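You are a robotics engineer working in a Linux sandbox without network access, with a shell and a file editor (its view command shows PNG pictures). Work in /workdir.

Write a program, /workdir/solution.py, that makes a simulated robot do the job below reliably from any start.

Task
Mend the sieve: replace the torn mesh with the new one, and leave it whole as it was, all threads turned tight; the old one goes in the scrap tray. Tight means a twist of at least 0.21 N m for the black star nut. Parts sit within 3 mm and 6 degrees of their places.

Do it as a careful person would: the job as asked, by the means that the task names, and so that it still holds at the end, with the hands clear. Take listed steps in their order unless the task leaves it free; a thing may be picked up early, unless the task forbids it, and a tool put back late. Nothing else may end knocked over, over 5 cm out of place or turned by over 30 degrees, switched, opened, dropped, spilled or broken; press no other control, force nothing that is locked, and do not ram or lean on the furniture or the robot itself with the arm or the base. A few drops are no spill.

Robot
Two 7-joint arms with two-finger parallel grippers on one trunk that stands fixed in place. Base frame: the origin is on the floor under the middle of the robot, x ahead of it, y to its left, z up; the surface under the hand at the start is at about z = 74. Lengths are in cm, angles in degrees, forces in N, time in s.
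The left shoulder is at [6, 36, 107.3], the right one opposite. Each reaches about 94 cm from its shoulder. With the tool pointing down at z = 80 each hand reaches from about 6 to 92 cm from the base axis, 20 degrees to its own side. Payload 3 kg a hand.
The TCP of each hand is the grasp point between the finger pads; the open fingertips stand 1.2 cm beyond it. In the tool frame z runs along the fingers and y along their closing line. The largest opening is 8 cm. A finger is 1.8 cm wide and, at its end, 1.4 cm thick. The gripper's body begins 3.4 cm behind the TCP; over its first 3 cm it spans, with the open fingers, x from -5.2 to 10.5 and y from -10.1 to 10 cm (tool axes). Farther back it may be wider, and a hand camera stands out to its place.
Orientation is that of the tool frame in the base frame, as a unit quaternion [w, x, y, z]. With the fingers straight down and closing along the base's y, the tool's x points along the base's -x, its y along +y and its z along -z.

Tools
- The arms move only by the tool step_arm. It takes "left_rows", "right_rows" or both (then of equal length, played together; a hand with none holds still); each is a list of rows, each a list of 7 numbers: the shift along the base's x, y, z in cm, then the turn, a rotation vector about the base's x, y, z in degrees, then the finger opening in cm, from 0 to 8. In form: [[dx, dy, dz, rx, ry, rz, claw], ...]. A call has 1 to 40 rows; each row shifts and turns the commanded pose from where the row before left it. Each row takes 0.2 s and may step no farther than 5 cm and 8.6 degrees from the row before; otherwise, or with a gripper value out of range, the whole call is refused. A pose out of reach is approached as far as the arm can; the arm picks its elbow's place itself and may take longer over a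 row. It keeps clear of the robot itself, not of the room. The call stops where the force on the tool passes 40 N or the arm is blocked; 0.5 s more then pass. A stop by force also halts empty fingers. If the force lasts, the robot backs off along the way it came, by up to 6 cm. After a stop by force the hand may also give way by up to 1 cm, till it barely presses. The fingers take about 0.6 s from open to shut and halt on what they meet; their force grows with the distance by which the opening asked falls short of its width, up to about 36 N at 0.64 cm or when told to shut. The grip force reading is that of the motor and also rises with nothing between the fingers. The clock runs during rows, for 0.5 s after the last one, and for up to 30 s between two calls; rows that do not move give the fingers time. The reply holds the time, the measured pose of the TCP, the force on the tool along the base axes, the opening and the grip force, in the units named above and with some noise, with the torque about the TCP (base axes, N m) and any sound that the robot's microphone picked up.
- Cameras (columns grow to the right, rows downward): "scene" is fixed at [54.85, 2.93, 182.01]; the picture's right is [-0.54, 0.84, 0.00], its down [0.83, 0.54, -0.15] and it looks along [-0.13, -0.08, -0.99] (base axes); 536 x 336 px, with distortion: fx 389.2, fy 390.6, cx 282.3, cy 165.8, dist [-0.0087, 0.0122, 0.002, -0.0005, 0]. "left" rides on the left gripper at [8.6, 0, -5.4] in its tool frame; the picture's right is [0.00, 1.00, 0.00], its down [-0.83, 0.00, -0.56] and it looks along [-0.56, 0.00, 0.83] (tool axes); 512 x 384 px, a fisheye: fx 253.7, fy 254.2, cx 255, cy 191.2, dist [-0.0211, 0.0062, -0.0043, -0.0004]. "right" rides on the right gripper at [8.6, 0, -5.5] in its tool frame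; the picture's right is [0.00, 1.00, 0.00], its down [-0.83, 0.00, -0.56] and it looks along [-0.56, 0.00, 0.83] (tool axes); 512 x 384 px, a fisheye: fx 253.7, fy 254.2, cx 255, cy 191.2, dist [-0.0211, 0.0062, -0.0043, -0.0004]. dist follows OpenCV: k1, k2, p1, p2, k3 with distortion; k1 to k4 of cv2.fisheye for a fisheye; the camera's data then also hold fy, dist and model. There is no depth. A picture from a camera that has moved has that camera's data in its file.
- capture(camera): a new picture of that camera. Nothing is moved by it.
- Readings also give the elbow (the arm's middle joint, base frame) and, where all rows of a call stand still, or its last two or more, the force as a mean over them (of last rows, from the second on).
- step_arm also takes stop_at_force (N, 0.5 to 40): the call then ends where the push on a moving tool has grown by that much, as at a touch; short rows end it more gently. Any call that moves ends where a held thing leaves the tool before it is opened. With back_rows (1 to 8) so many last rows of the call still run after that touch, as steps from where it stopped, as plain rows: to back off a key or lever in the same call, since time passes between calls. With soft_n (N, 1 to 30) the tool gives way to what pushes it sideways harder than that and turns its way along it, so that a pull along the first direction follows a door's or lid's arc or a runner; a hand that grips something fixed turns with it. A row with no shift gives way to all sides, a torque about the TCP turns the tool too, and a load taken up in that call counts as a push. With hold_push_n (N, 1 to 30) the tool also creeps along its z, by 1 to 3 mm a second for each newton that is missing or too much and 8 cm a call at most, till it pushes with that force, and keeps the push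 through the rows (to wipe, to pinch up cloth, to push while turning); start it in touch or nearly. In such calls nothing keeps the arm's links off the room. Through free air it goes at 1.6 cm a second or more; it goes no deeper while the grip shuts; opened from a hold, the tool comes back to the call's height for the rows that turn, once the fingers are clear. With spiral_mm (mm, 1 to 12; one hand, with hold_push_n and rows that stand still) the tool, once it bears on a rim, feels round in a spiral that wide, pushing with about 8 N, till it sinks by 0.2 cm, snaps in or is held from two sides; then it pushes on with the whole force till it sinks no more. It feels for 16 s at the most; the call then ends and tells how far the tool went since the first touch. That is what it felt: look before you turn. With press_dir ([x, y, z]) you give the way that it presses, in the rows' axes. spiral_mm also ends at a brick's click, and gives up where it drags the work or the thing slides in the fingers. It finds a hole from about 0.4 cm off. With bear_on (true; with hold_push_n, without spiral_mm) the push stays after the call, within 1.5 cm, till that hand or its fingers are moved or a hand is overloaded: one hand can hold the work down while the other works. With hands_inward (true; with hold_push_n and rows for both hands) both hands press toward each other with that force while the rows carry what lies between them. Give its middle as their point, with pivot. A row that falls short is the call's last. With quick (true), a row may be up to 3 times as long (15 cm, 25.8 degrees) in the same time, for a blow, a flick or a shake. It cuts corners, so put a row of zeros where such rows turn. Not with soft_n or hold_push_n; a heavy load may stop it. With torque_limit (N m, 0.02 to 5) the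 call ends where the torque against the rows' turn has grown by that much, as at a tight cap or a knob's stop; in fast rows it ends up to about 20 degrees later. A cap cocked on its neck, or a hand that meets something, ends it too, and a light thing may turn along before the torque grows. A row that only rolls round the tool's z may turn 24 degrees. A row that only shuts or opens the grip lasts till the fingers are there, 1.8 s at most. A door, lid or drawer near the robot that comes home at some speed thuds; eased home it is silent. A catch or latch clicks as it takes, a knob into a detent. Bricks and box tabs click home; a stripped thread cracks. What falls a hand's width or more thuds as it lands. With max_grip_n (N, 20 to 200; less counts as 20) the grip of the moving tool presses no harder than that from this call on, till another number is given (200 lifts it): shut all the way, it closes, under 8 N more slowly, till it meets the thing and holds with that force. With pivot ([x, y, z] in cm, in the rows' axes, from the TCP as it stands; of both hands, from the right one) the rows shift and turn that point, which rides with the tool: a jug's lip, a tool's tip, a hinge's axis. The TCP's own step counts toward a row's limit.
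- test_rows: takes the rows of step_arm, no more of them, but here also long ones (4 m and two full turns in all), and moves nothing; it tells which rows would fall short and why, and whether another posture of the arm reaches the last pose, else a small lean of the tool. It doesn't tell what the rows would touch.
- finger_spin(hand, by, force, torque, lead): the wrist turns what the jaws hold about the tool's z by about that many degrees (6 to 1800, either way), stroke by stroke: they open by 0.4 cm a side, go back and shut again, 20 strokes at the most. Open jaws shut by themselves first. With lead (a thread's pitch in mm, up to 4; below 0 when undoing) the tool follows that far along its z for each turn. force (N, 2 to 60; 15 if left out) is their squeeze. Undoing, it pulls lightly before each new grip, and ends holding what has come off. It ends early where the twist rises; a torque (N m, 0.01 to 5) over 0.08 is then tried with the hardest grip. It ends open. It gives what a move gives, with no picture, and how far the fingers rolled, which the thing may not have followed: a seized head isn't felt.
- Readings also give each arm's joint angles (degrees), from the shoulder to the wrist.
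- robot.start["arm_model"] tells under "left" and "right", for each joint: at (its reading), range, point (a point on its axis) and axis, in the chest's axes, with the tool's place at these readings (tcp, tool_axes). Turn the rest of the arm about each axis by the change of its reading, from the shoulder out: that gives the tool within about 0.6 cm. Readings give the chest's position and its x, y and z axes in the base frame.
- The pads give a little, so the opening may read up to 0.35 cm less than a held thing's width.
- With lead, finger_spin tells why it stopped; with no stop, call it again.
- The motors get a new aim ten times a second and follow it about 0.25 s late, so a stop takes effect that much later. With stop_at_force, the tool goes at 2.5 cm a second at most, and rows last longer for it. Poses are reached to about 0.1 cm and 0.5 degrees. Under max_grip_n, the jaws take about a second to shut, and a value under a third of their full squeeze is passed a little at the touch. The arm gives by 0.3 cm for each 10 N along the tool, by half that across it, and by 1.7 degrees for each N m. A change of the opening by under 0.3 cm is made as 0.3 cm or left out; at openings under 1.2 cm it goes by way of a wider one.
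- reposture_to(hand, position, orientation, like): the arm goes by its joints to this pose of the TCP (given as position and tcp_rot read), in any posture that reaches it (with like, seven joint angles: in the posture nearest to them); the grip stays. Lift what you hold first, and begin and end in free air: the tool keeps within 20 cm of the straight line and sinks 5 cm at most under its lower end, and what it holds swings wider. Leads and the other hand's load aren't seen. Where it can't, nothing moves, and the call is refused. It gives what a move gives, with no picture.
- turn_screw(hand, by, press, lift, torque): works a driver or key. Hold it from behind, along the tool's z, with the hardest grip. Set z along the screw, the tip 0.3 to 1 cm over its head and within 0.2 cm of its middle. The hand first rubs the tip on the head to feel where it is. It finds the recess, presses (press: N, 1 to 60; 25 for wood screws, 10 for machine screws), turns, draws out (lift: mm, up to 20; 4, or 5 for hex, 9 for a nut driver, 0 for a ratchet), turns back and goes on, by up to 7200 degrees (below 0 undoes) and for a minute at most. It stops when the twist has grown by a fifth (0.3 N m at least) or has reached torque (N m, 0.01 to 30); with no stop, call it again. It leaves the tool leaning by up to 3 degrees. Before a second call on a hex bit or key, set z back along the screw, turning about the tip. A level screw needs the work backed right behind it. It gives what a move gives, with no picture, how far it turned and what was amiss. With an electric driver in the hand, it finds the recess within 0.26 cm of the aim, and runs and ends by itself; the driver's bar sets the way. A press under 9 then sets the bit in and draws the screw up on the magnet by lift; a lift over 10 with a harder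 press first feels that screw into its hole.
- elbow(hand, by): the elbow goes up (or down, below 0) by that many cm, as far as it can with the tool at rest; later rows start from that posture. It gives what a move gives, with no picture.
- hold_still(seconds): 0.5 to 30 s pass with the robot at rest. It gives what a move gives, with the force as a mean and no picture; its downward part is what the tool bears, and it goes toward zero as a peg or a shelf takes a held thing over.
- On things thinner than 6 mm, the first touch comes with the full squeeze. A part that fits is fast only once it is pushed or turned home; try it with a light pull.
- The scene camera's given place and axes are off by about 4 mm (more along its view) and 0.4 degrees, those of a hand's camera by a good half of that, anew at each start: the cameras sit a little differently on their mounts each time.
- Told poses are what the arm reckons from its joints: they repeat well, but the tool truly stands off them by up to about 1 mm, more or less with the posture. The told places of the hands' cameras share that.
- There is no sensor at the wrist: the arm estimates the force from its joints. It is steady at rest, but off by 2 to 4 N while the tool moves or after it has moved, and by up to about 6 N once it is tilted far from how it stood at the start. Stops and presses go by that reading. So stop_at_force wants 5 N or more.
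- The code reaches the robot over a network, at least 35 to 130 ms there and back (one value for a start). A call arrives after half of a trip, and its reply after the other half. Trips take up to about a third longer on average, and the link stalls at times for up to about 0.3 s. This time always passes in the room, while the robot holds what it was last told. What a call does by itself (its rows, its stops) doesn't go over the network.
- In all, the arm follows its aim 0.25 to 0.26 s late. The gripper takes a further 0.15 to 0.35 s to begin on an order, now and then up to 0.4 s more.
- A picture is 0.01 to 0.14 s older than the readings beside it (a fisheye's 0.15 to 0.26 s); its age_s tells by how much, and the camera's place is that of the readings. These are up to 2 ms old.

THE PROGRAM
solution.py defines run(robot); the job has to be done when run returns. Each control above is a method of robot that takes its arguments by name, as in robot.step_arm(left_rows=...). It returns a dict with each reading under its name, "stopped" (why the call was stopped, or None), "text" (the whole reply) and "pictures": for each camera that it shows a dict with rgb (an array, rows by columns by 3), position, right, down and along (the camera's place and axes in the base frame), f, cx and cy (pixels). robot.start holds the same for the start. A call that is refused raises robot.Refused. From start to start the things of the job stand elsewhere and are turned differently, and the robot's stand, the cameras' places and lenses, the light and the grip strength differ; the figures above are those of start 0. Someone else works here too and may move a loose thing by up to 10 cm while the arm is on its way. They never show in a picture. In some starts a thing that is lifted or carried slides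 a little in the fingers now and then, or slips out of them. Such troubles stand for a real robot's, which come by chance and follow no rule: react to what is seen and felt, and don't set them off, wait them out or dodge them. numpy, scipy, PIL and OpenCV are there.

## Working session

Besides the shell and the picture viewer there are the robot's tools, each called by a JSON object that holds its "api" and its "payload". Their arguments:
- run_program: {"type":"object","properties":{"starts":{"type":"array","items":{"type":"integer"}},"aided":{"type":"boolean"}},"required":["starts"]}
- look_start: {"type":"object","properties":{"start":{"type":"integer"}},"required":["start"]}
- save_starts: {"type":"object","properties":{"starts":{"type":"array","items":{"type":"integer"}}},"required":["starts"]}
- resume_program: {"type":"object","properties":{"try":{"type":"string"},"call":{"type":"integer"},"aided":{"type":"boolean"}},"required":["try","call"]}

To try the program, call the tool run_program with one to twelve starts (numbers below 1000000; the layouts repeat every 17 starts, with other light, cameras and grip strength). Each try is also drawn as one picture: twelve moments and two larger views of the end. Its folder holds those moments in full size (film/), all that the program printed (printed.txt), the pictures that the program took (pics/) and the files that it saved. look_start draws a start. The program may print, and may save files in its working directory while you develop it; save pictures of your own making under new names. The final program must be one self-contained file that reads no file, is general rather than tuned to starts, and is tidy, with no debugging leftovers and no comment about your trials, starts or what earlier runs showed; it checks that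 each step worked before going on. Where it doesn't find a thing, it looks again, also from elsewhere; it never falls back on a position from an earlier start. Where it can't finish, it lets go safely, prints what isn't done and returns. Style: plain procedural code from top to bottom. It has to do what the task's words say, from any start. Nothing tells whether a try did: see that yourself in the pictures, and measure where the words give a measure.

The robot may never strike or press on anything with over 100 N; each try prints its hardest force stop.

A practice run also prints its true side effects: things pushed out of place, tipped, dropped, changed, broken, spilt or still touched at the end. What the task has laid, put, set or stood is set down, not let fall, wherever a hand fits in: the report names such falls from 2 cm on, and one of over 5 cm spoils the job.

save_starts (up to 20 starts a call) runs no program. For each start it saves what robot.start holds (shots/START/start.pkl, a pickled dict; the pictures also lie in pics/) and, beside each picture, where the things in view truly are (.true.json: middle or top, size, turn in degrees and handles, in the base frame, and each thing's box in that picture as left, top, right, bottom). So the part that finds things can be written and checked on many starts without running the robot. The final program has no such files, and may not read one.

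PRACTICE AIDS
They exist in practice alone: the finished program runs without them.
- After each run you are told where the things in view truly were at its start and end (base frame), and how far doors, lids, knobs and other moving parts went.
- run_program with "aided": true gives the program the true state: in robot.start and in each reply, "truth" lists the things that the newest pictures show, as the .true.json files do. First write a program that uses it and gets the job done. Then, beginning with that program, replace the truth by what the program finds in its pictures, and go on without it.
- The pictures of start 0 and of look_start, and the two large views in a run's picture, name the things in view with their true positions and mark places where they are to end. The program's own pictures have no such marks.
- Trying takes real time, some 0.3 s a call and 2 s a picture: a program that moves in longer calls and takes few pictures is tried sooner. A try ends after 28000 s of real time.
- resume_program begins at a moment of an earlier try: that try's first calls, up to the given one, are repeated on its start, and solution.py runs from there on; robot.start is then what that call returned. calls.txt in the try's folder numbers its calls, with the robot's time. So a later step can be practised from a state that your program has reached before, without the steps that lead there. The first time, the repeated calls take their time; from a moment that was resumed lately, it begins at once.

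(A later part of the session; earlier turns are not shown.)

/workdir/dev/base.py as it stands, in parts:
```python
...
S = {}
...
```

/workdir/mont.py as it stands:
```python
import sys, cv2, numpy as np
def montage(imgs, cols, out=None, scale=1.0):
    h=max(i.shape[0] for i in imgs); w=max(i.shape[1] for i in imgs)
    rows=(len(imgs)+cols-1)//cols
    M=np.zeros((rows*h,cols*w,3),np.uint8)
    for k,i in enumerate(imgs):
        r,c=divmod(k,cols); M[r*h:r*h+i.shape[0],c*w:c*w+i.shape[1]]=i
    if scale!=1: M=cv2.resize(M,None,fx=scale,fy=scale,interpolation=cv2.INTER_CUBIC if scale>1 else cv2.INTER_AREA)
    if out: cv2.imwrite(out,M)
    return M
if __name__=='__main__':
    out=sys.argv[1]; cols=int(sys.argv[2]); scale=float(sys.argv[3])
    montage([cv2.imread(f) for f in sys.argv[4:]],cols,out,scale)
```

```bash
cd /workdir; ls -ld --time-style=full-iso runs/*; cut -c1-120 runs/008*/printed.txt
```

```text
drwxr-xr-x 4 agent agent 4096 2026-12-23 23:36:44.210561525 +0000 runs/002_start0
drwxr-xr-x 4 agent agent 4096 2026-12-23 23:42:04.134547158 +0000 runs/003_start0
drwxr-xr-x 4 agent agent 4096 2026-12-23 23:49:29.056257252 +0000 runs/004_start0
drwxr-xr-x 4 agent agent 4096 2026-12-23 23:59:10.136231156 +0000 runs/005_start0
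drwxr-xr-x 4 agent agent 4096 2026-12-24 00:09:08.116204302 +0000 runs/006_start0
drwxr-xr-x 4 agent agent 4096 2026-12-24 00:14:26.656189996 +0000 runs/007_start0
drwxr-xr-x 4 agent agent 4096 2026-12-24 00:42:53.564113341 +0000 runs/008_start0
drwxr-xr-x 4 agent agent 4096 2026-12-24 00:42:54.388113304 +0000 runs/008_start10
drwxr-xr-x 4 agent agent 4096 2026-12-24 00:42:53.596113340 +0000 runs/008_start5
drwxr-xr-x 4 agent agent 4096 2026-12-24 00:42:54.036113320 +0000 runs/008_start6
gos t 1.8 left [66.48, 6.57, 94.99] F [-0.6, 0.8, 2.2] T [0.05, -0.11, -0.07] w 8.02 g 0.1 stop None
Traceback (most recent call last):
  File "solution.py", line 83, in run
    if k < 2: snap2(h, f'{h}{k}early')
              ~~~~~^^^^^^^^^^^^^^^^^^^
  File "solution.py", line 68, in snap2
    pickle.dump(dict(p, truth=r.get('truth'), pos=r[cam+'_position'], rot=r[cam+'_tcp_rot'], w=r[cam+'_gripper_width']),
                                                  ~^^^^^^^^^^^^^^^^^
KeyError: 'left_position'
gos t 1.4 left [49.61, 14.41, 94.99] F [0.1, 0.1, -0.4] T [-0.09, -0.1, 0.18] w 8.0 g 0.1 stop None
Traceback (most recent call last):
  File "solution.py", line 83, in run
    if k < 2: snap2(h, f'{h}{k}early')
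              ~~~~~^^^^^^^^^^^^^^^^^^^
  File "solution.py", line 68, in snap2
    pickle.dump(dict(p, truth=r.get('truth'), pos=r[cam+'_position'], rot=r[cam+'_tcp_rot'], w=r[cam+'_gripper_width']),
                                                  ~^^^^^^^^^^^^^^^^^
KeyError: 'left_position'
gos t 1.4 left [57.52, 15.27, 95.03] F [1.2, 0.4, 1.0] T [-0.38, 0.16, 0.11] w 8.01 g 0.0 stop None
Traceback (most recent call last):
  File "solution.py", line 83, in run
    if k < 2: snap2(h, f'{h}{k}early')
              ~~~~~^^^^^^^^^^^^^^^^^^^
  File "solution.py", line 68, in snap2
    pickle.dump(dict(p, truth=r.get('truth'), pos=r[cam+'_position'], rot=r[cam+'_tcp_rot'], w=r[cam+'_gripper_width']),
                                                  ~^^^^^^^^^^^^^^^^^
KeyError: 'left_position'
gos t 1.6 left [58.34, 16.48, 94.97] F [0.1, 1.8, 0.4] T [-0.23, 0.3, 0.28] w 8.0 g 0.1 stop None
Traceback (most recent call last):
  File "solution.py", line 83, in run
    if k < 2: snap2(h, f'{h}{k}early')
              ~~~~~^^^^^^^^^^^^^^^^^^^
  File "solution.py", line 68, in snap2
    pickle.dump(dict(p, truth=r.get('truth'), pos=r[cam+'_position'], rot=r[cam+'_tcp_rot'], w=r[cam+'_gripper_width']),
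                                                  ~^^^^^^^^^^^^^^^^^
KeyError: 'left_position'
```

```bash
cd /workdir; ls; ls dev runs; cat dev/base.py; cat dev/e7.py
```

```text
dev
mont.py
pics
runs
shots
solution.py
start0
view
dev:
D.json
base.py
cam.py
dims.py
dims2.py
dims3.py
e1.py
e2.py
e3.py
e4.py
e5.py
e6.py
e7.py
v0.py

runs:
002_start0
003_start0
004_start0
005_start0
006_start0
007_start0
008_start0
008_start10
008_start5
008_start6
import math, time, pickle
import numpy as np, cv2
from scipy.spatial.transform import Rotation as Rot

DOWN = np.diag([-1.0, 1.0, -1.0])
def Rz(a): return Rot.from_euler('z', a, degrees=True).as_matrix()
def Ry(a): return Rot.from_euler('y', a, degrees=True).as_matrix()
def Rx(a): return Rot.from_euler('x', a, degrees=True).as_matrix()
def quat(q): return Rot.from_quat([q[1], q[2], q[3], q[0]]).as_matrix()
S = {}
def init(robot):
    S['r'] = robot; S['last'] = robot.start
    for h in ('left', 'right'):
        S[h] = dict(p=np.array(robot.start[h+'_position'], float), R=quat(robot.start[h+'_tcp_rot']), w=min(8, robot.start[h+'_gripper_width']))
def sync(h):
    r = S['last']; S[h]['p'] = np.array(r[h+'_position'], float); S[h]['R'] = quat(r[h+'_tcp_rot'])
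def rows_to(h, p, R=None, w=None, step=4.0, turn=8.0):
    s = S[h]
    R = s['R'] if R is None else R
    w = s['w'] if w is None else w
    d = np.array(p, float) - s['p']; rv = Rot.from_matrix(R @ s['R'].T).as_rotvec(degrees=True)
    n = int(max(1, math.ceil(np.linalg.norm(d)/step), math.ceil(np.linalg.norm(rv)/turn)))
    s['p'] = np.array(p, float); s['R'] = R; s['w'] = w
    return [[*map(float, d/n), *map(float, rv/n), float(w)]]*n
def show(h, tag=''):
    r = S['last']
    print(tag, 't', r['t'], h, r[h+'_position'], 'F', r[h+'_force'], 'T', r[h+'_wrist_torque'], 'w', r[h+'_gripper_width'], 'g', r[h+'_grip_force'], 'stop', r['stopped'])
def go(h, p, R=None, w=None, step=4.0, turn=8.0, **kw):
    rows = rows_to(h, p, R, w, step, turn)
    while rows:
        S['last'] = S['r'].step_arm(**{h+'_rows': rows[:40]}, **kw); rows = rows[40:]
        if S['last']['stopped']:
            sync(h); break
    show(h, 'go')
    return S['last']
def snap(cam, name):
    r = S['r'].capture(camera=cam)
    p = r['pictures'][cam]
    pickle.dump(dict(p, truth=r.get('truth')), open(name+'.pkl', 'wb'))
    cv2.imwrite(name+'.png', p['rgb'][:, :, ::-1])
    return p
def truth(r, name):
    t = r['truth']
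    if isinstance(t, dict): t = t['things']
    return [x for x in t if x['name'] == name and 'centre' in x]
def tr(r, *names):
    for n in names:
        for x in truth(r, n): print('   ', n, x['centre'], x['yaw'], x['tilt'], x['size'])
def play(h, rows, **kw):
    S['last'] = S['r'].step_arm(**{h+'_rows': rows}, **kw)
    if S['last']['stopped']: sync(h)
    return S['last']
def yaw_rows(h, a, dz=0.0, w=None, per=24.0):
    s = S[h]; n = int(math.ceil(abs(a)/per - 1e-6))
    if w is not None: s['w'] = w
    s['R'] = Rz(a) @ s['R']; s['p'] = s['p'] + [0, 0, dz]
    return [[0, 0, dz/n, 0, 0, a/n, s['w']]]*n
def dz_rows(h, dz, w=None, n=1):
    s = S[h]
    if w is not None: s['w'] = w
    s['p'] = s['p'] + [0, 0, dz]
    return [[0, 0, dz/n, 0, 0, 0, s['w']]]*n
def yaw_of(h):
    R = quat(S['last'][h+'_tcp_rot']); return math.degrees(math.atan2(-R[1, 0], -R[0, 0]))
def snap2(cam, name):
    r = S['r'].capture(camera=cam)
    p = r['pictures'][cam]
    pickle.dump(dict(p, truth=r.get('truth'), pos=r[cam+'_position'], rot=r[cam+'_tcp_rot'], w=r[cam+'_gripper_width']), open(name+'.pkl', 'wb'))
def gos(h, p, R=None, w=None, still=2):
    rows = rows_to(h, p, R, w, 4.8, 8.5)
    play(h, rows + dz_rows(h, 0)*still); show(h, 'gos')
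def run(robot):
    init(robot)
    b = truth(robot.start, 'sieve base frame')[0]
    c = np.array(b['centre'])
    for h, sg in (('left', 1), ('right', -1)):
        home = S[h]['p'].copy()
        for k, (yaw, tilt, z, w) in enumerate([(0, 0, 95, 8), (70, 0, 92, 6), (-70, 0, 95, 4), (-160, 0, 92, 2), (-160, 15, 95, 8), (0, -15, 92, 8)]):
            R = Rz(sg*yaw) @ Ry(tilt) @ DOWN
            back = 0 if h == 'left' else 5
            p = np.array([c[0]-back, c[1]-back, z]) + Rz(sg*yaw) @ [2, 0, 0]
            gos(h, p, R, w, still=0)
            if k < 2: snap2(h, f'{h}{k}early')
            play(h, dz_rows(h, 0)); show(h, 'still')
            snap2(h, f'{h}{k}')
        if h == 'left':
            gos(h, S[h]['p'], DOWN)
            for d in ([.03, 0, 0], [.03, 0, 0], [-.03, 0, 0], [-.03, 0, 0], [-.03, 0, 0], [0, .05, 0], [0, .05, 0], [0, -.05, 0], [0, -.05, 0], [0, 0, -.3], [0, 0, -.3]):
                go(h, S[h]['p'] + d); print('      want', np.round(S[h]['p'], 2), S['last'][h+'_tcp_rot'])
        gos(h, [home[0], sg*45, 100], DOWN)
```

```bash
cd /workdir; cat dev/v0.py; cat dev/dims.py; cat dev/D.json
```

```text
import math
import cv2
import numpy as np
from scipy.spatial.transform import Rotation

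X, Y, Z = np.eye(3)

def pose(x=0.0, y=0.0, z=0.0, yaw=0.0):
    c, s = math.cos(math.radians(yaw)), math.sin(math.radians(yaw))
    return np.array([[c, -s, 0, x], [s, c, 0, y], [0, 0, 1, z], [0, 0, 0, 1.0]])
def turn(axis, degrees):
    T = np.eye(4); T[:3, :3] = Rotation.from_rotvec(np.radians(degrees) * np.asarray(axis, float)).as_matrix(); return T
def nudged(T, d):
    D = np.eye(4); D[:3, :3] = Rotation.from_rotvec(np.radians(d[3:])).as_matrix(); D[:3, 3] = d[:3]
    return T @ D
inv = np.linalg.inv
def gap(A, B):
    D = inv(A) @ B
    return np.r_[D[:3, 3], Rotation.from_matrix(D[:3, :3]).as_rotvec(degrees=True)]
def carry(T, P): return np.asarray(P, float) @ T[:3, :3].T + T[:3, 3]
def yaw_of(T): return math.degrees(math.atan2(T[1, 0], T[0, 0]))

def edge(a, b, n1, n2, step, radius=0.0, n=None):
    a, b = np.array(a, float), np.array(b, float)
    length = np.linalg.norm(b - a)
    n = max(1, int(length / step))
    return [[*(a + (b - a) * (i + 0.5) / n), *((b - a) / length), *n1, *n2, radius] for i in range(n)]
def prism(outline, z0, z1, step, hole=False, smooth=False, top=True, foot=True, sides=True):
    pts = np.array(outline, float); d = np.roll(pts, -1, 0) - pts
    normals = np.c_[d[:, 1], -d[:, 0], 0 * d[:, 0]] / np.linalg.norm(d, axis=1)[:, None] * (-1 if hole else 1)
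    rows = []
    for i, p in enumerate(pts):
        q = p + d[i]
        if top: rows += edge([*p, z1], [*q, z1], Z, normals[i], step)
        if foot: rows += edge([*p, z0], [*q, z0], -Z, normals[i], step)
        if sides and not hole: rows += edge([*p, z0], [*p, z1], normals[i - 1], normals[i], step, 1e-4 * smooth)
    return rows
def rect(x0, x1, y0, y1): return [(x0, y0), (x1, y0), (x1, y1), (x0, y1)]
def ring(x, r, n=20, lobe=0.0):
    a = np.arange(n) * 2 * np.pi / n; r = r - lobe * np.cos(6 * a)
    return np.c_[x + r * np.cos(a), r * np.sin(a)]
def rounded_box(box, r, step):
    lo, hi = np.array(box[::2]) + r, np.array(box[1::2]) - r
    rows = []
    for k in range(3):
        i, j = (k + 1) % 3, (k + 2) % 3
        for si in (-1, 1):
            for sj in (-1, 1):
                a = lo.copy(); a[i] = hi[i] if si > 0 else lo[i]; a[j] = hi[j] if sj > 0 else lo[j]
                b = a.copy(); b[k] = hi[k]
                if hi[k] - lo[k] > 0.05: rows += edge(a, b, si * np.eye(3)[i], sj * np.eye(3)[j], step, r)
    return rows
def walls(x, y, xi, yi, z0, z1):
    return [(-x, -xi, -y, y, z0, z1), (xi, x, -y, y, z0, z1), (-x, x, -y, -yi, z0, z1), (-x, x, yi, y, z0, z1)]
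def shape(rows, boxes):
    b = np.array(boxes, float).reshape(-1, 3, 2)
    return dict(rows=np.array(rows), lo=b[:, :, 0] + 0.04, hi=b[:, :, 1] - 0.04)

def make_view(p, fix=np.zeros(6)):
    T = np.eye(4); A = np.c_[p['right'], p['down'], p['along']]
    T[:3, :3] = Rotation.from_matrix(A).as_matrix(); T[:3, 3] = p['position']
    rgb = np.asarray(p['rgb'], np.float32)
    r, g, b = cv2.split(rgb)
    mix = cv2.GaussianBlur(cv2.merge([(r + g + b) / 3, 0.8 * (r - g), 0.8 * (g - b)]), (0, 0), 0.6)
    light = cv2.GaussianBlur(mix[..., 0], (0, 0), 2.0)
    return dict(told=T, T=nudged(T, fix), rgb=rgb, f=np.array([p['f'], p['fy']]), c=np.array([p['cx'], p['cy']]), k=np.array(p['dist']), fisheye=p['model'] == 'fisheye',
                gx=cv2.Sobel(mix, -1, 1, 0, scale=1 / 8), gy=cv2.Sobel(mix, -1, 0, 1, scale=1 / 8), light=light, blockers=[])
def project(view, P, T=None):
    T = view['T'] if T is None else T
    c = (P - T[:3, 3]) @ T[:3, :3]; k = view['k']
    if view['fisheye']:
        r = np.hypot(c[..., 0], c[..., 1]) + 1e-9
        th = np.minimum(np.arctan2(r, c[..., 2]), 1.5); t2 = th * th
        xy = c[..., :2] * (th * (1 + t2 * (k[0] + t2 * (k[1] + t2 * (k[2] + t2 * k[3])))) / r)[..., None]
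    else:
        x, y = c[..., 0] / c[..., 2], c[..., 1] / c[..., 2]
        r2 = x * x + y * y; g = 1 + r2 * (k[0] + r2 * (k[1] + r2 * k[4]))
        xy = np.stack([x * g + 2 * k[2] * x * y + k[3] * (r2 + 2 * x * x), y * g + k[2] * (r2 + 2 * y * y) + 2 * k[3] * x * y], -1)
    return xy * view['f'] + view['c']
def in_picture(view, uv, margin=4):
    h, w = view['light'].shape
    ok = (uv[..., 0] > margin) & (uv[..., 0] < w - 1 - margin) & (uv[..., 1] > margin) & (uv[..., 1] < h - 1 - margin)
    if view['fisheye']:
        du = uv[..., 0] - view['c'][0]; dv = uv[..., 1] - view['c'][1]
        ok &= np.hypot(du, dv) < 262 - margin
        ok &= dv < 165 - 0.00088 * du * du
    return ok
def hidden(eye, P, blockers):
    out = np.zeros(len(P), bool)
    for sh, T in blockers:
        I = inv(T); e = carry(I, eye); d = carry(I, P) - e
        d = np.where(abs(d) < 1e-9, 1e-9, d)[:, None]
        a, b = (sh['lo'] - e) / d, (sh['hi'] - e) / d
        near, far = np.minimum(a, b).max(2), np.maximum(a, b).min(2)
        out |= ((near < far) & (near < 1) & (near > 0)).any(1)
    return out
def outline(view, sh, T, others=()):
    """visible edge points in the thing's own axes"""
    rows = sh['rows']; P, t, n1, n2, r = rows[:, :3], rows[:, 3:6], rows[:, 6:9], rows[:, 9:12], rows[:, 12]
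    eye = view['T'][:3, 3]
    ray = carry(inv(T), eye) - P; ray /= np.linalg.norm(ray, axis=1)[:, None]
    a, b = (ray * n1).sum(1), (ray * n2).sum(1)
    keep = np.where(r > 0, a * b < 0, np.maximum(a, b) > 0.02) & (abs((ray * t).sum(1)) < 0.96)
    n = np.cross(t, ray); n *= (np.sign((n * (n1 + n2)).sum(1)) / (np.linalg.norm(n, axis=1) + 1e-9))[:, None]
    P = P + r[:, None] * n
    keep &= in_picture(view, project(view, carry(T, P)))
    idx = np.flatnonzero(keep)
    lifted = P[idx] + 0.3 * r[idx, None] * n[idx]
    idx = idx[~hidden(eye, carry(T, lifted), [(sh, T), *others, *view['blockers']])]
    return P[idx], t[idx], idx
def sample(img, uv):
    uv = uv.astype(np.float32); s = uv.shape[:-1]
    out = cv2.remap(img, uv.reshape(s[0], -1, 2), None, cv2.INTER_LINEAR, borderMode=cv2.BORDER_REPLICATE)
    return out.reshape(s + img.shape[2:])
def profiles(view, W, t, reach):
    uv = project(view, W); along = project(view, W + 0.02 * t) - uv
    along /= np.linalg.norm(along, axis=1)[:, None] + 1e-9
    normal = np.c_[-along[:, 1], along[:, 0]]
    s = np.arange(-reach - 1, reach + 1.01, 0.5)
    at = uv[:, None, None] + s[None, :, None, None] * normal[:, None, None] + np.array([-1.5, 0, 1.5])[None, None, :, None] * along[:, None, None]
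    gx, gy = sample(view['gx'], at).mean(2), sample(view['gy'], at).mean(2)
    across = np.linalg.norm(gx * normal[:, None, :1] + gy * normal[:, None, 1:], axis=2)
    askew = np.linalg.norm(gx * along[:, None, :1] + gy * along[:, None, 1:], axis=2)
    floor = 1.0 + 0.012 * sample(view['light'], at[:, :, 1])
    l, m, r = across[:, :-4], across[:, 2:-2], across[:, 4:]
    strength = np.clip((across - askew) / floor - 0.7, 0, None)[:, 2:-2]
    strength = strength / (strength + 1.0) * ((m >= across[:, 1:-3]) & (m > across[:, 3:-1]))
    offset = s[2:-2] + np.clip(0.5 * (l - r) / np.minimum(l - 2 * m + r, -1e-6), -0.5, 0.5)
    return uv, normal, strength, offset
def find_edges(view, W, t, reach):
    uv, normal, strength, offset = profiles(view, W, t, reach)
    j = (strength * np.exp(-0.5 * (offset / (0.8 * reach)) ** 2)).argmax(1); i = np.arange(len(j))
    return uv + offset[i, j, None] * normal, normal, strength[i, j], offset[i, j]
def solve(residuals, n, prior, x0=None, scale=1.0, steps=3):
    """robust Gauss-Newton"""
    x = np.zeros(n) if x0 is None else x0.copy()
    r, w = residuals(x)
    J = np.array([(residuals(x + 0.01 * e)[0] - r) / 0.01 for e in np.eye(n)]).T
    mean, sigma = prior; x1 = x.copy()
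    for _ in range(steps):
        rr = r + J @ (x - x1)
        ww = w / (1 + (rr / scale) ** 2) ** 2 / 4.0
        H = J.T @ (J * ww[:, None]) + np.diag(1 / sigma ** 2)
        x = x - np.linalg.solve(H, J.T @ (ww * rr) + (x - mean) / sigma ** 2)
    return x
def fit(view, sh, T, sigma, others=(), reaches=(6, 4, 3, 2, 2), T0=None):
    T0 = T if T0 is None else T0; x = gap(T0, T); sigma = np.array(sigma, float)
    for reach in reaches:
        P, t, _ = outline(view, sh, T, others)
        if len(P) < 10: return T, 0.0, 0
        q, normal, w, off = find_edges(view, carry(T, P), t @ T[:3, :3].T, reach)
        x = solve(lambda x: (((project(view, carry(nudged(T0, x), P)) - q) * normal).sum(1), w), 6, (0, sigma), x, reach / 2, 4)
        T = nudged(T0, x)
    r = ((project(view, carry(T, P)) - q) * normal).sum(1)
    return T, float(np.mean(np.minimum(1, 1.5 * w) * np.exp(-0.5 * (r / 0.8) ** 2))), len(P)
def guesses(view, sh, T, sigma, others=(), count=3):
    P, t, _ = outline(view, sh, T, others)
    if len(P) < 10: return [T]
    every = max(1, len(P) // 130); P, t = P[::every], t[::every]
    sigma = np.array(sigma, float)
    uv, normal, _, _ = profiles(view, carry(T, P), t @ T[:3, :3].T, 0)
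    J = np.array([((project(view, carry(nudged(T, 0.01 * e), P)) - uv) * normal).sum(1) / 0.01 for e in np.eye(6)]) * sigma[:, None]
    spread = np.sqrt((J ** 2).sum(0)); reach = int(np.clip(2.5 * np.percentile(spread, 90), 4, 45))
    strength = profiles(view, carry(T, P), t @ T[:3, :3].T, reach)[2].astype(np.float32)
    values, axes = np.linalg.eigh(J @ J.T / len(P))
    rng = np.random.default_rng(0); x = rng.normal(size=(3000, 6)) * 1.2; x[0] = 0
    rows = np.arange(len(P)) * (strength.shape[1] + 2)
    for blur in (2.5, 1.8, 1.3, 0.9):
        soft = strength.copy()
        for k in range(1, int(5 * blur)):
            fall = math.exp(-0.125 * (k / blur) ** 2)
            soft[:, k:] = np.maximum(soft[:, k:], fall * strength[:, :-k]); soft[:, :-k] = np.maximum(soft[:, :-k], fall * strength[:, k:])
        soft = np.pad(soft, ((0, 0), (1, 1)))
        j = np.clip(np.rint(2 * (x @ J + reach) + 1), 0, soft.shape[1] - 1).astype(int)
        score = soft.ravel()[rows + j].mean(1) - 0.002 * (x ** 2).sum(1)
        best = []
        for i in np.argsort(-score)[:400]:
            if not best or (((x[i] - np.array(best)) @ J) ** 2).mean(1).min() > (0.8 * blur) ** 2: best.append(x[i])
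            if len(best) == 12: break
        jitter = (rng.normal(size=(len(best), 120, 6)) * np.minimum(0.6, 0.45 * blur / np.sqrt(values + 1e-9))) @ axes.T; jitter[:, 0] = 0
        x = (np.array(best)[:, None] + jitter).reshape(-1, 6)
    return [nudged(T, b * sigma) for b in best[:count]]
def locate(view, sh, T, sigma, others=()):
    return max((fit(view, sh, G, sigma, others, (3, 2, 2), T) for G in guesses(view, sh, T, sigma, others)), key=lambda f: f[1])
import sys, pickle, copy; sys.path[:0]=['/workdir','/workdir/dev']
from v0 import *
from mont import montage
D=dict(bi=8.3,bj=6.2,bh=3.5,lj=5.4,lz=2.0,lz0=1.5,sr=0.38,su=10.1,sz=9.2,ci=8.3,cj=6.2,ch=2.4,cl=5.4,clz=1.5,r0=2.6,r1=3.1,ru0=8.5,ru1=11.8,rz=2.9,hr=0.55,
 mx=8.05,my=5.95,mt=0.3,mh=3.0,p0=-1.6,p1=3.4,pw=2.4,ph=1.4,b0=3.4,b1=4.8,bw=2.5,bz=2.8,br=0.25,ho=0.5,nr=1.42,nl=0.08,nz0=0.6,nz1=1.6,nh=0.42,nt=0.05,nb=0.9,
 fx=0.9,fy0=0.1,fy1=1.0,fy2=1.4,fz0=-1.0,fz1=1.2)
def shapes(D):
    g=type('o',(),D); S={}
    rows=prism(rect(-12,12,-8,8),0,g.bh,0.41)+prism(rect(-g.bi,g.bi,-g.bj,g.bj),0,g.bh,0.47,hole=True,foot=False)
    for s in (-1,1):
        rows+=rounded_box((s*g.su-g.sr,s*g.su+g.sr,-g.sr,g.sr,g.bh+2.6,g.sz),g.sr,0.27)
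        rows+=prism(ring(s*g.su,g.sr-0.04,12),0,g.sz,1,foot=False,sides=False)
        rows+=edge((-7.7,s*g.lj,g.lz),(7.7,s*g.lj,g.lz),Z,-s*Y,0.47)
    S['base']=shape(rows,walls(12,8,g.bi,g.bj,0,g.bh)+[(s*g.su-0.4,s*g.su+0.4,-0.4,0.4,0,g.sz) for s in (-1,1)])
    rows=prism(rect(-12,12,-8,8),0,g.ch,0.41)+prism(rect(-g.ci,g.ci,-g.cl,g.cl),g.clz,g.ch,0.47,hole=True,foot=False)
    boxes=walls(12,8,g.ci,g.cj,0,g.ch)+walls(12,8,g.ci,g.cl,g.clz,g.ch)[2:]
    for s in (-1,1):
        rows+=prism(ring(s*g.su,g.hr,16),0,g.ch,1,hole=True,foot=False)
        for q in (-1,1):
            b=(*sorted((s*g.ru0,s*g.ru1)),*sorted((q*g.r0,q*g.r1)),g.ch,g.rz)
            rows+=prism(rect(*b[:4]),g.ch,g.rz,0.37,sides=False,foot=False); boxes.append(b)
    S['clamp']=shape(rows,boxes)
    rows=prism(rect(-g.mx,g.mx,-g.my,g.my),0,g.mh,0.43)+prism(rect(-g.mx+g.mt,g.mx-g.mt,-g.my+g.mt,g.my-g.mt),0,g.mh,0.43,hole=True,foot=False)
    S['mesh']=shape(rows,walls(g.mx,g.my,g.mx-g.mt,g.my-g.mt,0,g.mh))
    bar=(g.b0,g.b1,-g.bw,g.bw,0,g.bz)
    rows=prism(rect(g.p0,g.p1,-g.pw,g.pw),0,g.ph,0.21)+rounded_box(bar,g.br,0.21)+prism(ring(0,g.ho,16),0,g.ph,1,hole=True,foot=False)
    S['handle']=shape(rows,[(g.p0,g.p1,-g.pw,g.pw,0,g.ph),bar])
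    rows=prism(ring(0,g.nr,36,g.nl),g.nz0,g.nz1,0.3,smooth=True,top=False)+prism(ring(0,g.nr-g.nt,36,g.nl),g.nz0,g.nz1,0.3,foot=False,sides=False)+prism(ring(0,g.nh,16),0,g.nz1,1,hole=True,foot=False)
    S['nut']=shape(rows,[(-0.95,0.95,-0.95,0.95,g.nz0,g.nz1),(-1.25,1.25,-0.5,0.5,g.nz0,g.nz1),(-0.5,0.5,-1.25,1.25,g.nz0,g.nz1)])
    return S
def fingers(D,w):
    g=type('o',(),D); rows=[]; boxes=[]
    for s in (-1,1):
        y=sorted((s*(w/2+g.fy0),s*(w/2+g.fy1))); rows+=prism(rect(-g.fx,g.fx,*y),g.fz0,g.fz1,0.17); boxes.append((-g.fx,g.fx,*y,g.fz0,g.fz1))
        y=sorted((s*(w/2+g.fy1),s*(w/2+g.fy2))); rows+=prism(rect(-g.fx,g.fx,*y),g.fz0,g.fz1,0.17,foot=False); boxes.append((-g.fx,g.fx,*y,-1.6,g.fz1))
    return shape(rows,boxes)
def gripblock(w):
    boxes=[]
    for s in (-1,1):
        boxes+=[(-1.0,1.0,*sorted((s*(w/2-0.1),s*(w/2+1.55))),-1.2,1.35),(-1.2,1.2,*sorted((s*(w/2+0.5),s*(w/2+3.0))),-4,-0.6)]
    return shape([[0]*13],boxes)
MOUNT=np.eye(4); a=math.radians(34.3); MOUNT[:3,:3]=np.c_[[0,1,0],[-math.cos(a),0,-math.sin(a)],[-math.sin(a),0,math.cos(a)]]; MOUNT[:3,3]=[8.6,0,-5.45]
def draw(view,items,s=2,gain=1.3):
    im=cv2.resize((255*(view['rgb'][:,:,::-1]/255)**(1/gain)).astype(np.uint8),None,fx=s,fy=s,interpolation=cv2.INTER_CUBIC)
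    for k,(sh,T) in enumerate(items):
        P,t,_=outline(view,sh,T,items[:k]+items[k+1:])
        if not len(P): continue
        q,n,w,off=find_edges(view,carry(T,P),t@T[:3,:3].T,2)
        for uv,ww,o in zip(project(view,carry(T,P)),w,off):
            c=(255,255,0) if ww>0.15 and abs(o)<1 else (255,0,255)
            cv2.circle(im,(int((uv[0]+.5)*s*8-4),int((uv[1]+.5)*s*8-4)),8,c,-1,cv2.LINE_AA,3)
    return im
def things(p):
    t=p['truth']; t=t['things'] if isinstance(t,dict) else t; out=[]
    for x in t:
        if 'centre' not in x or x['tilt']>2: continue
        c=x['centre']; T=pose(c[0],c[1],x['foot_top_z'][0],x['yaw'])
        k={'sieve base frame':'base','sieve clamp frame':'clamp','torn mesh':'mesh','new mesh':'mesh','green sieve handle':'handle','black star nut':'nut'}.get(x['name'])
        if k=='handle': T=T@pose(-1.6)
        if k: out.append([k,T])
    return out
W={'002':8.02,'005':2.9,'006':3.0,'007':3.0}
FILES={'002':'v0 v1 v2 v3 v4 v5 v6 v7 v8 v9','005':'nut_on nut_up nut_table','006':'h1 h3 h4 h5 h7 f1 f2 f3 f4 f5 f6 f7:4 f8:4 f9:2.6 f11:2.6','007':'g1:4 g2:4 m0:4 m1 m2 m3:0.23 m4:0.23 b0 b2 b3 b4 n0 n1 n2 n4:0.27'}
def data():
    out=[]
    for r,fs in FILES.items():
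        for f in fs.split():
            f,*w=f.split(':'); w=float(w[0]) if w else W[r]
            if f in('h4','h5'): w=1.37
            if f=='nut_table': w=3.5
            p=pickle.load(open(f'/workdir/runs/{r}_start0/{f}.pkl','rb')); v=make_view(p); v['name']=r+f; v['w']=w
            v['tool']=v['told']@inv(MOUNT); v['blockers']=[(gripblock(w),v['tool'])]; v['things']=things(p); out.append(v)
    return out
if __name__=='__main__':
    S=shapes(D); ims=[]
    for v in data():
        if v['name'] not in sys.argv[1:]: continue
        its=[(S[k],T) for k,T in v['things']]
        for i,(k,T) in enumerate(v['things']):
            T2,sc,n=fit(v,S[k],T,[.3,.3,.3,.5,.5,1],its[:i]+its[i+1:]); print(v['name'],k,np.round(gap(T,T2),2),round(sc,2),n); its[i]=(S[k],T2)
        ims.append(draw(v,its,1.6))
    montage(ims,2,'/workdir/view/a.png')
{"bi": 8.224764715019173, "bj": 6.128654107963783, "bh": 3.5, "lj": 5.411141220165655, "lz": 1.9337547358277125, "lz0": 1.5, "sr": 0.3883179923205487, "su": 10.1, "sz": 9.2, "ci": 8.19521516535215, "cj": 6.2, "ch": 2.4, "cl": 5.396663861869877, "clz": 1.5, "r0": 2.604107261411339, "r1": 2.6040763050269424, "ru0": 8.622729734602117, "ru1": 11.68150091842261, "rz": 2.9, "hr": 0.49039985289855514, "mx": 8.05, "my": 5.95, "mt": 0.2753756776251402, "mh": 3.0, "p0": -1.6, "p1": 3.391482812531011, "pw": 2.4880620642265887, "ph": 1.4318773180751074, "b0": 3.4025567999659954, "b1": 4.8, "bw": 2.5, "bz": 2.8, "br": 0.4201231771843373, "ho": 0.5085998159976581, "nr": 1.4456177382358852, "nl": 0.05874353395318938, "nz0": 0.636317875723348, "nz1": 1.6, "nh": 0.4168626542177169, "nt": 0.1293336110134796, "nb": 0.9, "fx": 0.9, "fy0": 0.1, "fy1": 1.0, "fy2": 1.4, "fz0": -1.0, "fz1": 1.2}
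```

```bash
cd /workdir; python - <<'E'
s=open('dev/e7.py').read()
s=s.replace("pos=r[cam+'_position'], rot=r[cam+'_tcp_rot'], w=r[cam+'_gripper_width']","pos=S['last'][cam+'_position'], rot=S['last'][cam+'_tcp_rot'], w=S['last'][cam+'_gripper_width']")
open('dev/e7.py','w').write(s)
E
cat dev/base.py dev/e7.py > solution.py; cat start0/pics/000_left.json; cat shots/0/pics/000_scene.true.json | head -c 3000
```

```text
{"position": [47.86, 27.26, 110.28], "right": [-0.0007, 1.0, 0.0001], "down": [0.8258, 0.0006, 0.564], "along": [0.564, 0.0005, -0.8258], "f": 253.7, "cx": 255.0, "cy": 191.2, "fy": 254.2, "dist": [-0.0211, 0.0062, -0.0043, -0.0004], "model": "fisheye", "age_s": 0.229}{"time_s": 0.0, "things": [{"name": "sieve base frame", "centre": [64.5, 6.7, 78.6], "size": [24.0, 16.0, 9.2], "yaw": -91.0, "tilt": 0, "foot_top_z": [74.0, 83.2], "box": [234, 215, 326, 300]}, {"name": "new mesh", "centre": [51.5, 35.4, 76.4], "size": [16.1, 11.9, 3.0], "yaw": -163.0, "tilt": 0, "foot_top_z": [74.9, 77.9], "box": [361, 246, 416, 310]}, {"name": "sieve clamp frame", "centre": [64.5, 6.7, 78.9], "size": [24.0, 16.0, 2.9], "yaw": -91.0, "tilt": 0, "foot_top_z": [77.5, 80.4], "box": [215, 214, 328, 321]}, {"name": "green sieve handle", "centre": [64.8, 18.4, 81.3], "size": [6.4, 5.0, 2.8], "yaw": 89.0, "tilt": 0, "foot_top_z": [79.9, 82.7], "box": [294, 277, 327, 310]}, {"name": "green sieve handle", "centre": [64.3, -5.0, 81.3], "size": [6.4, 5.0, 2.8], "yaw": -91.0, "tilt": 0, "foot_top_z": [79.9, 82.7], "box": [217, 226, 250, 256]}, {"name": "black star nut", "centre": [64.8, 16.8, 82.1], "size": [3.0, 3.0, 1.6], "yaw": -91.0, "tilt": 0, "foot_top_z": [81.3, 82.9], "box": [299, 285, 312, 297]}, {"name": "black star nut", "centre": [64.3, -3.4, 82.1], "size": [3.0, 3.0, 1.6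], "yaw": -91.0, "tilt": 0, "foot_top_z": [81.3, 82.9], "box": [232, 238, 244, 250]}, {"name": "torn mesh", "centre": [64.5, 6.7, 77.5], "size": [16.1, 11.9, 3.0], "yaw": -91.0, "tilt": 0, "foot_top_z": [76.0, 79.0], "box": [234, 231, 309, 303]}, {"name": "scrap tray", "top": [48.0, -24.1, 74.4], "size": [23.4, 18.4], "yaw": -89.0}, {"name": "scrap tray", "centre": [48.0, -24.1, 75.7], "size": [24.0, 19.0, 3.5], "yaw": -89.0, "tilt": 0, "foot_top_z": [74.0, 77.5], "box": [155, 102, 265, 202]}, {"name": "mesh board", "centre": [54.9, 46.5, 75.1], "size": [28.5, 34.0, 2.3], "yaw": -74.0, "tilt": 0, "foot_top_z": [74.0, 76.3], "box": [357, 254, 420, 341]}]}
```

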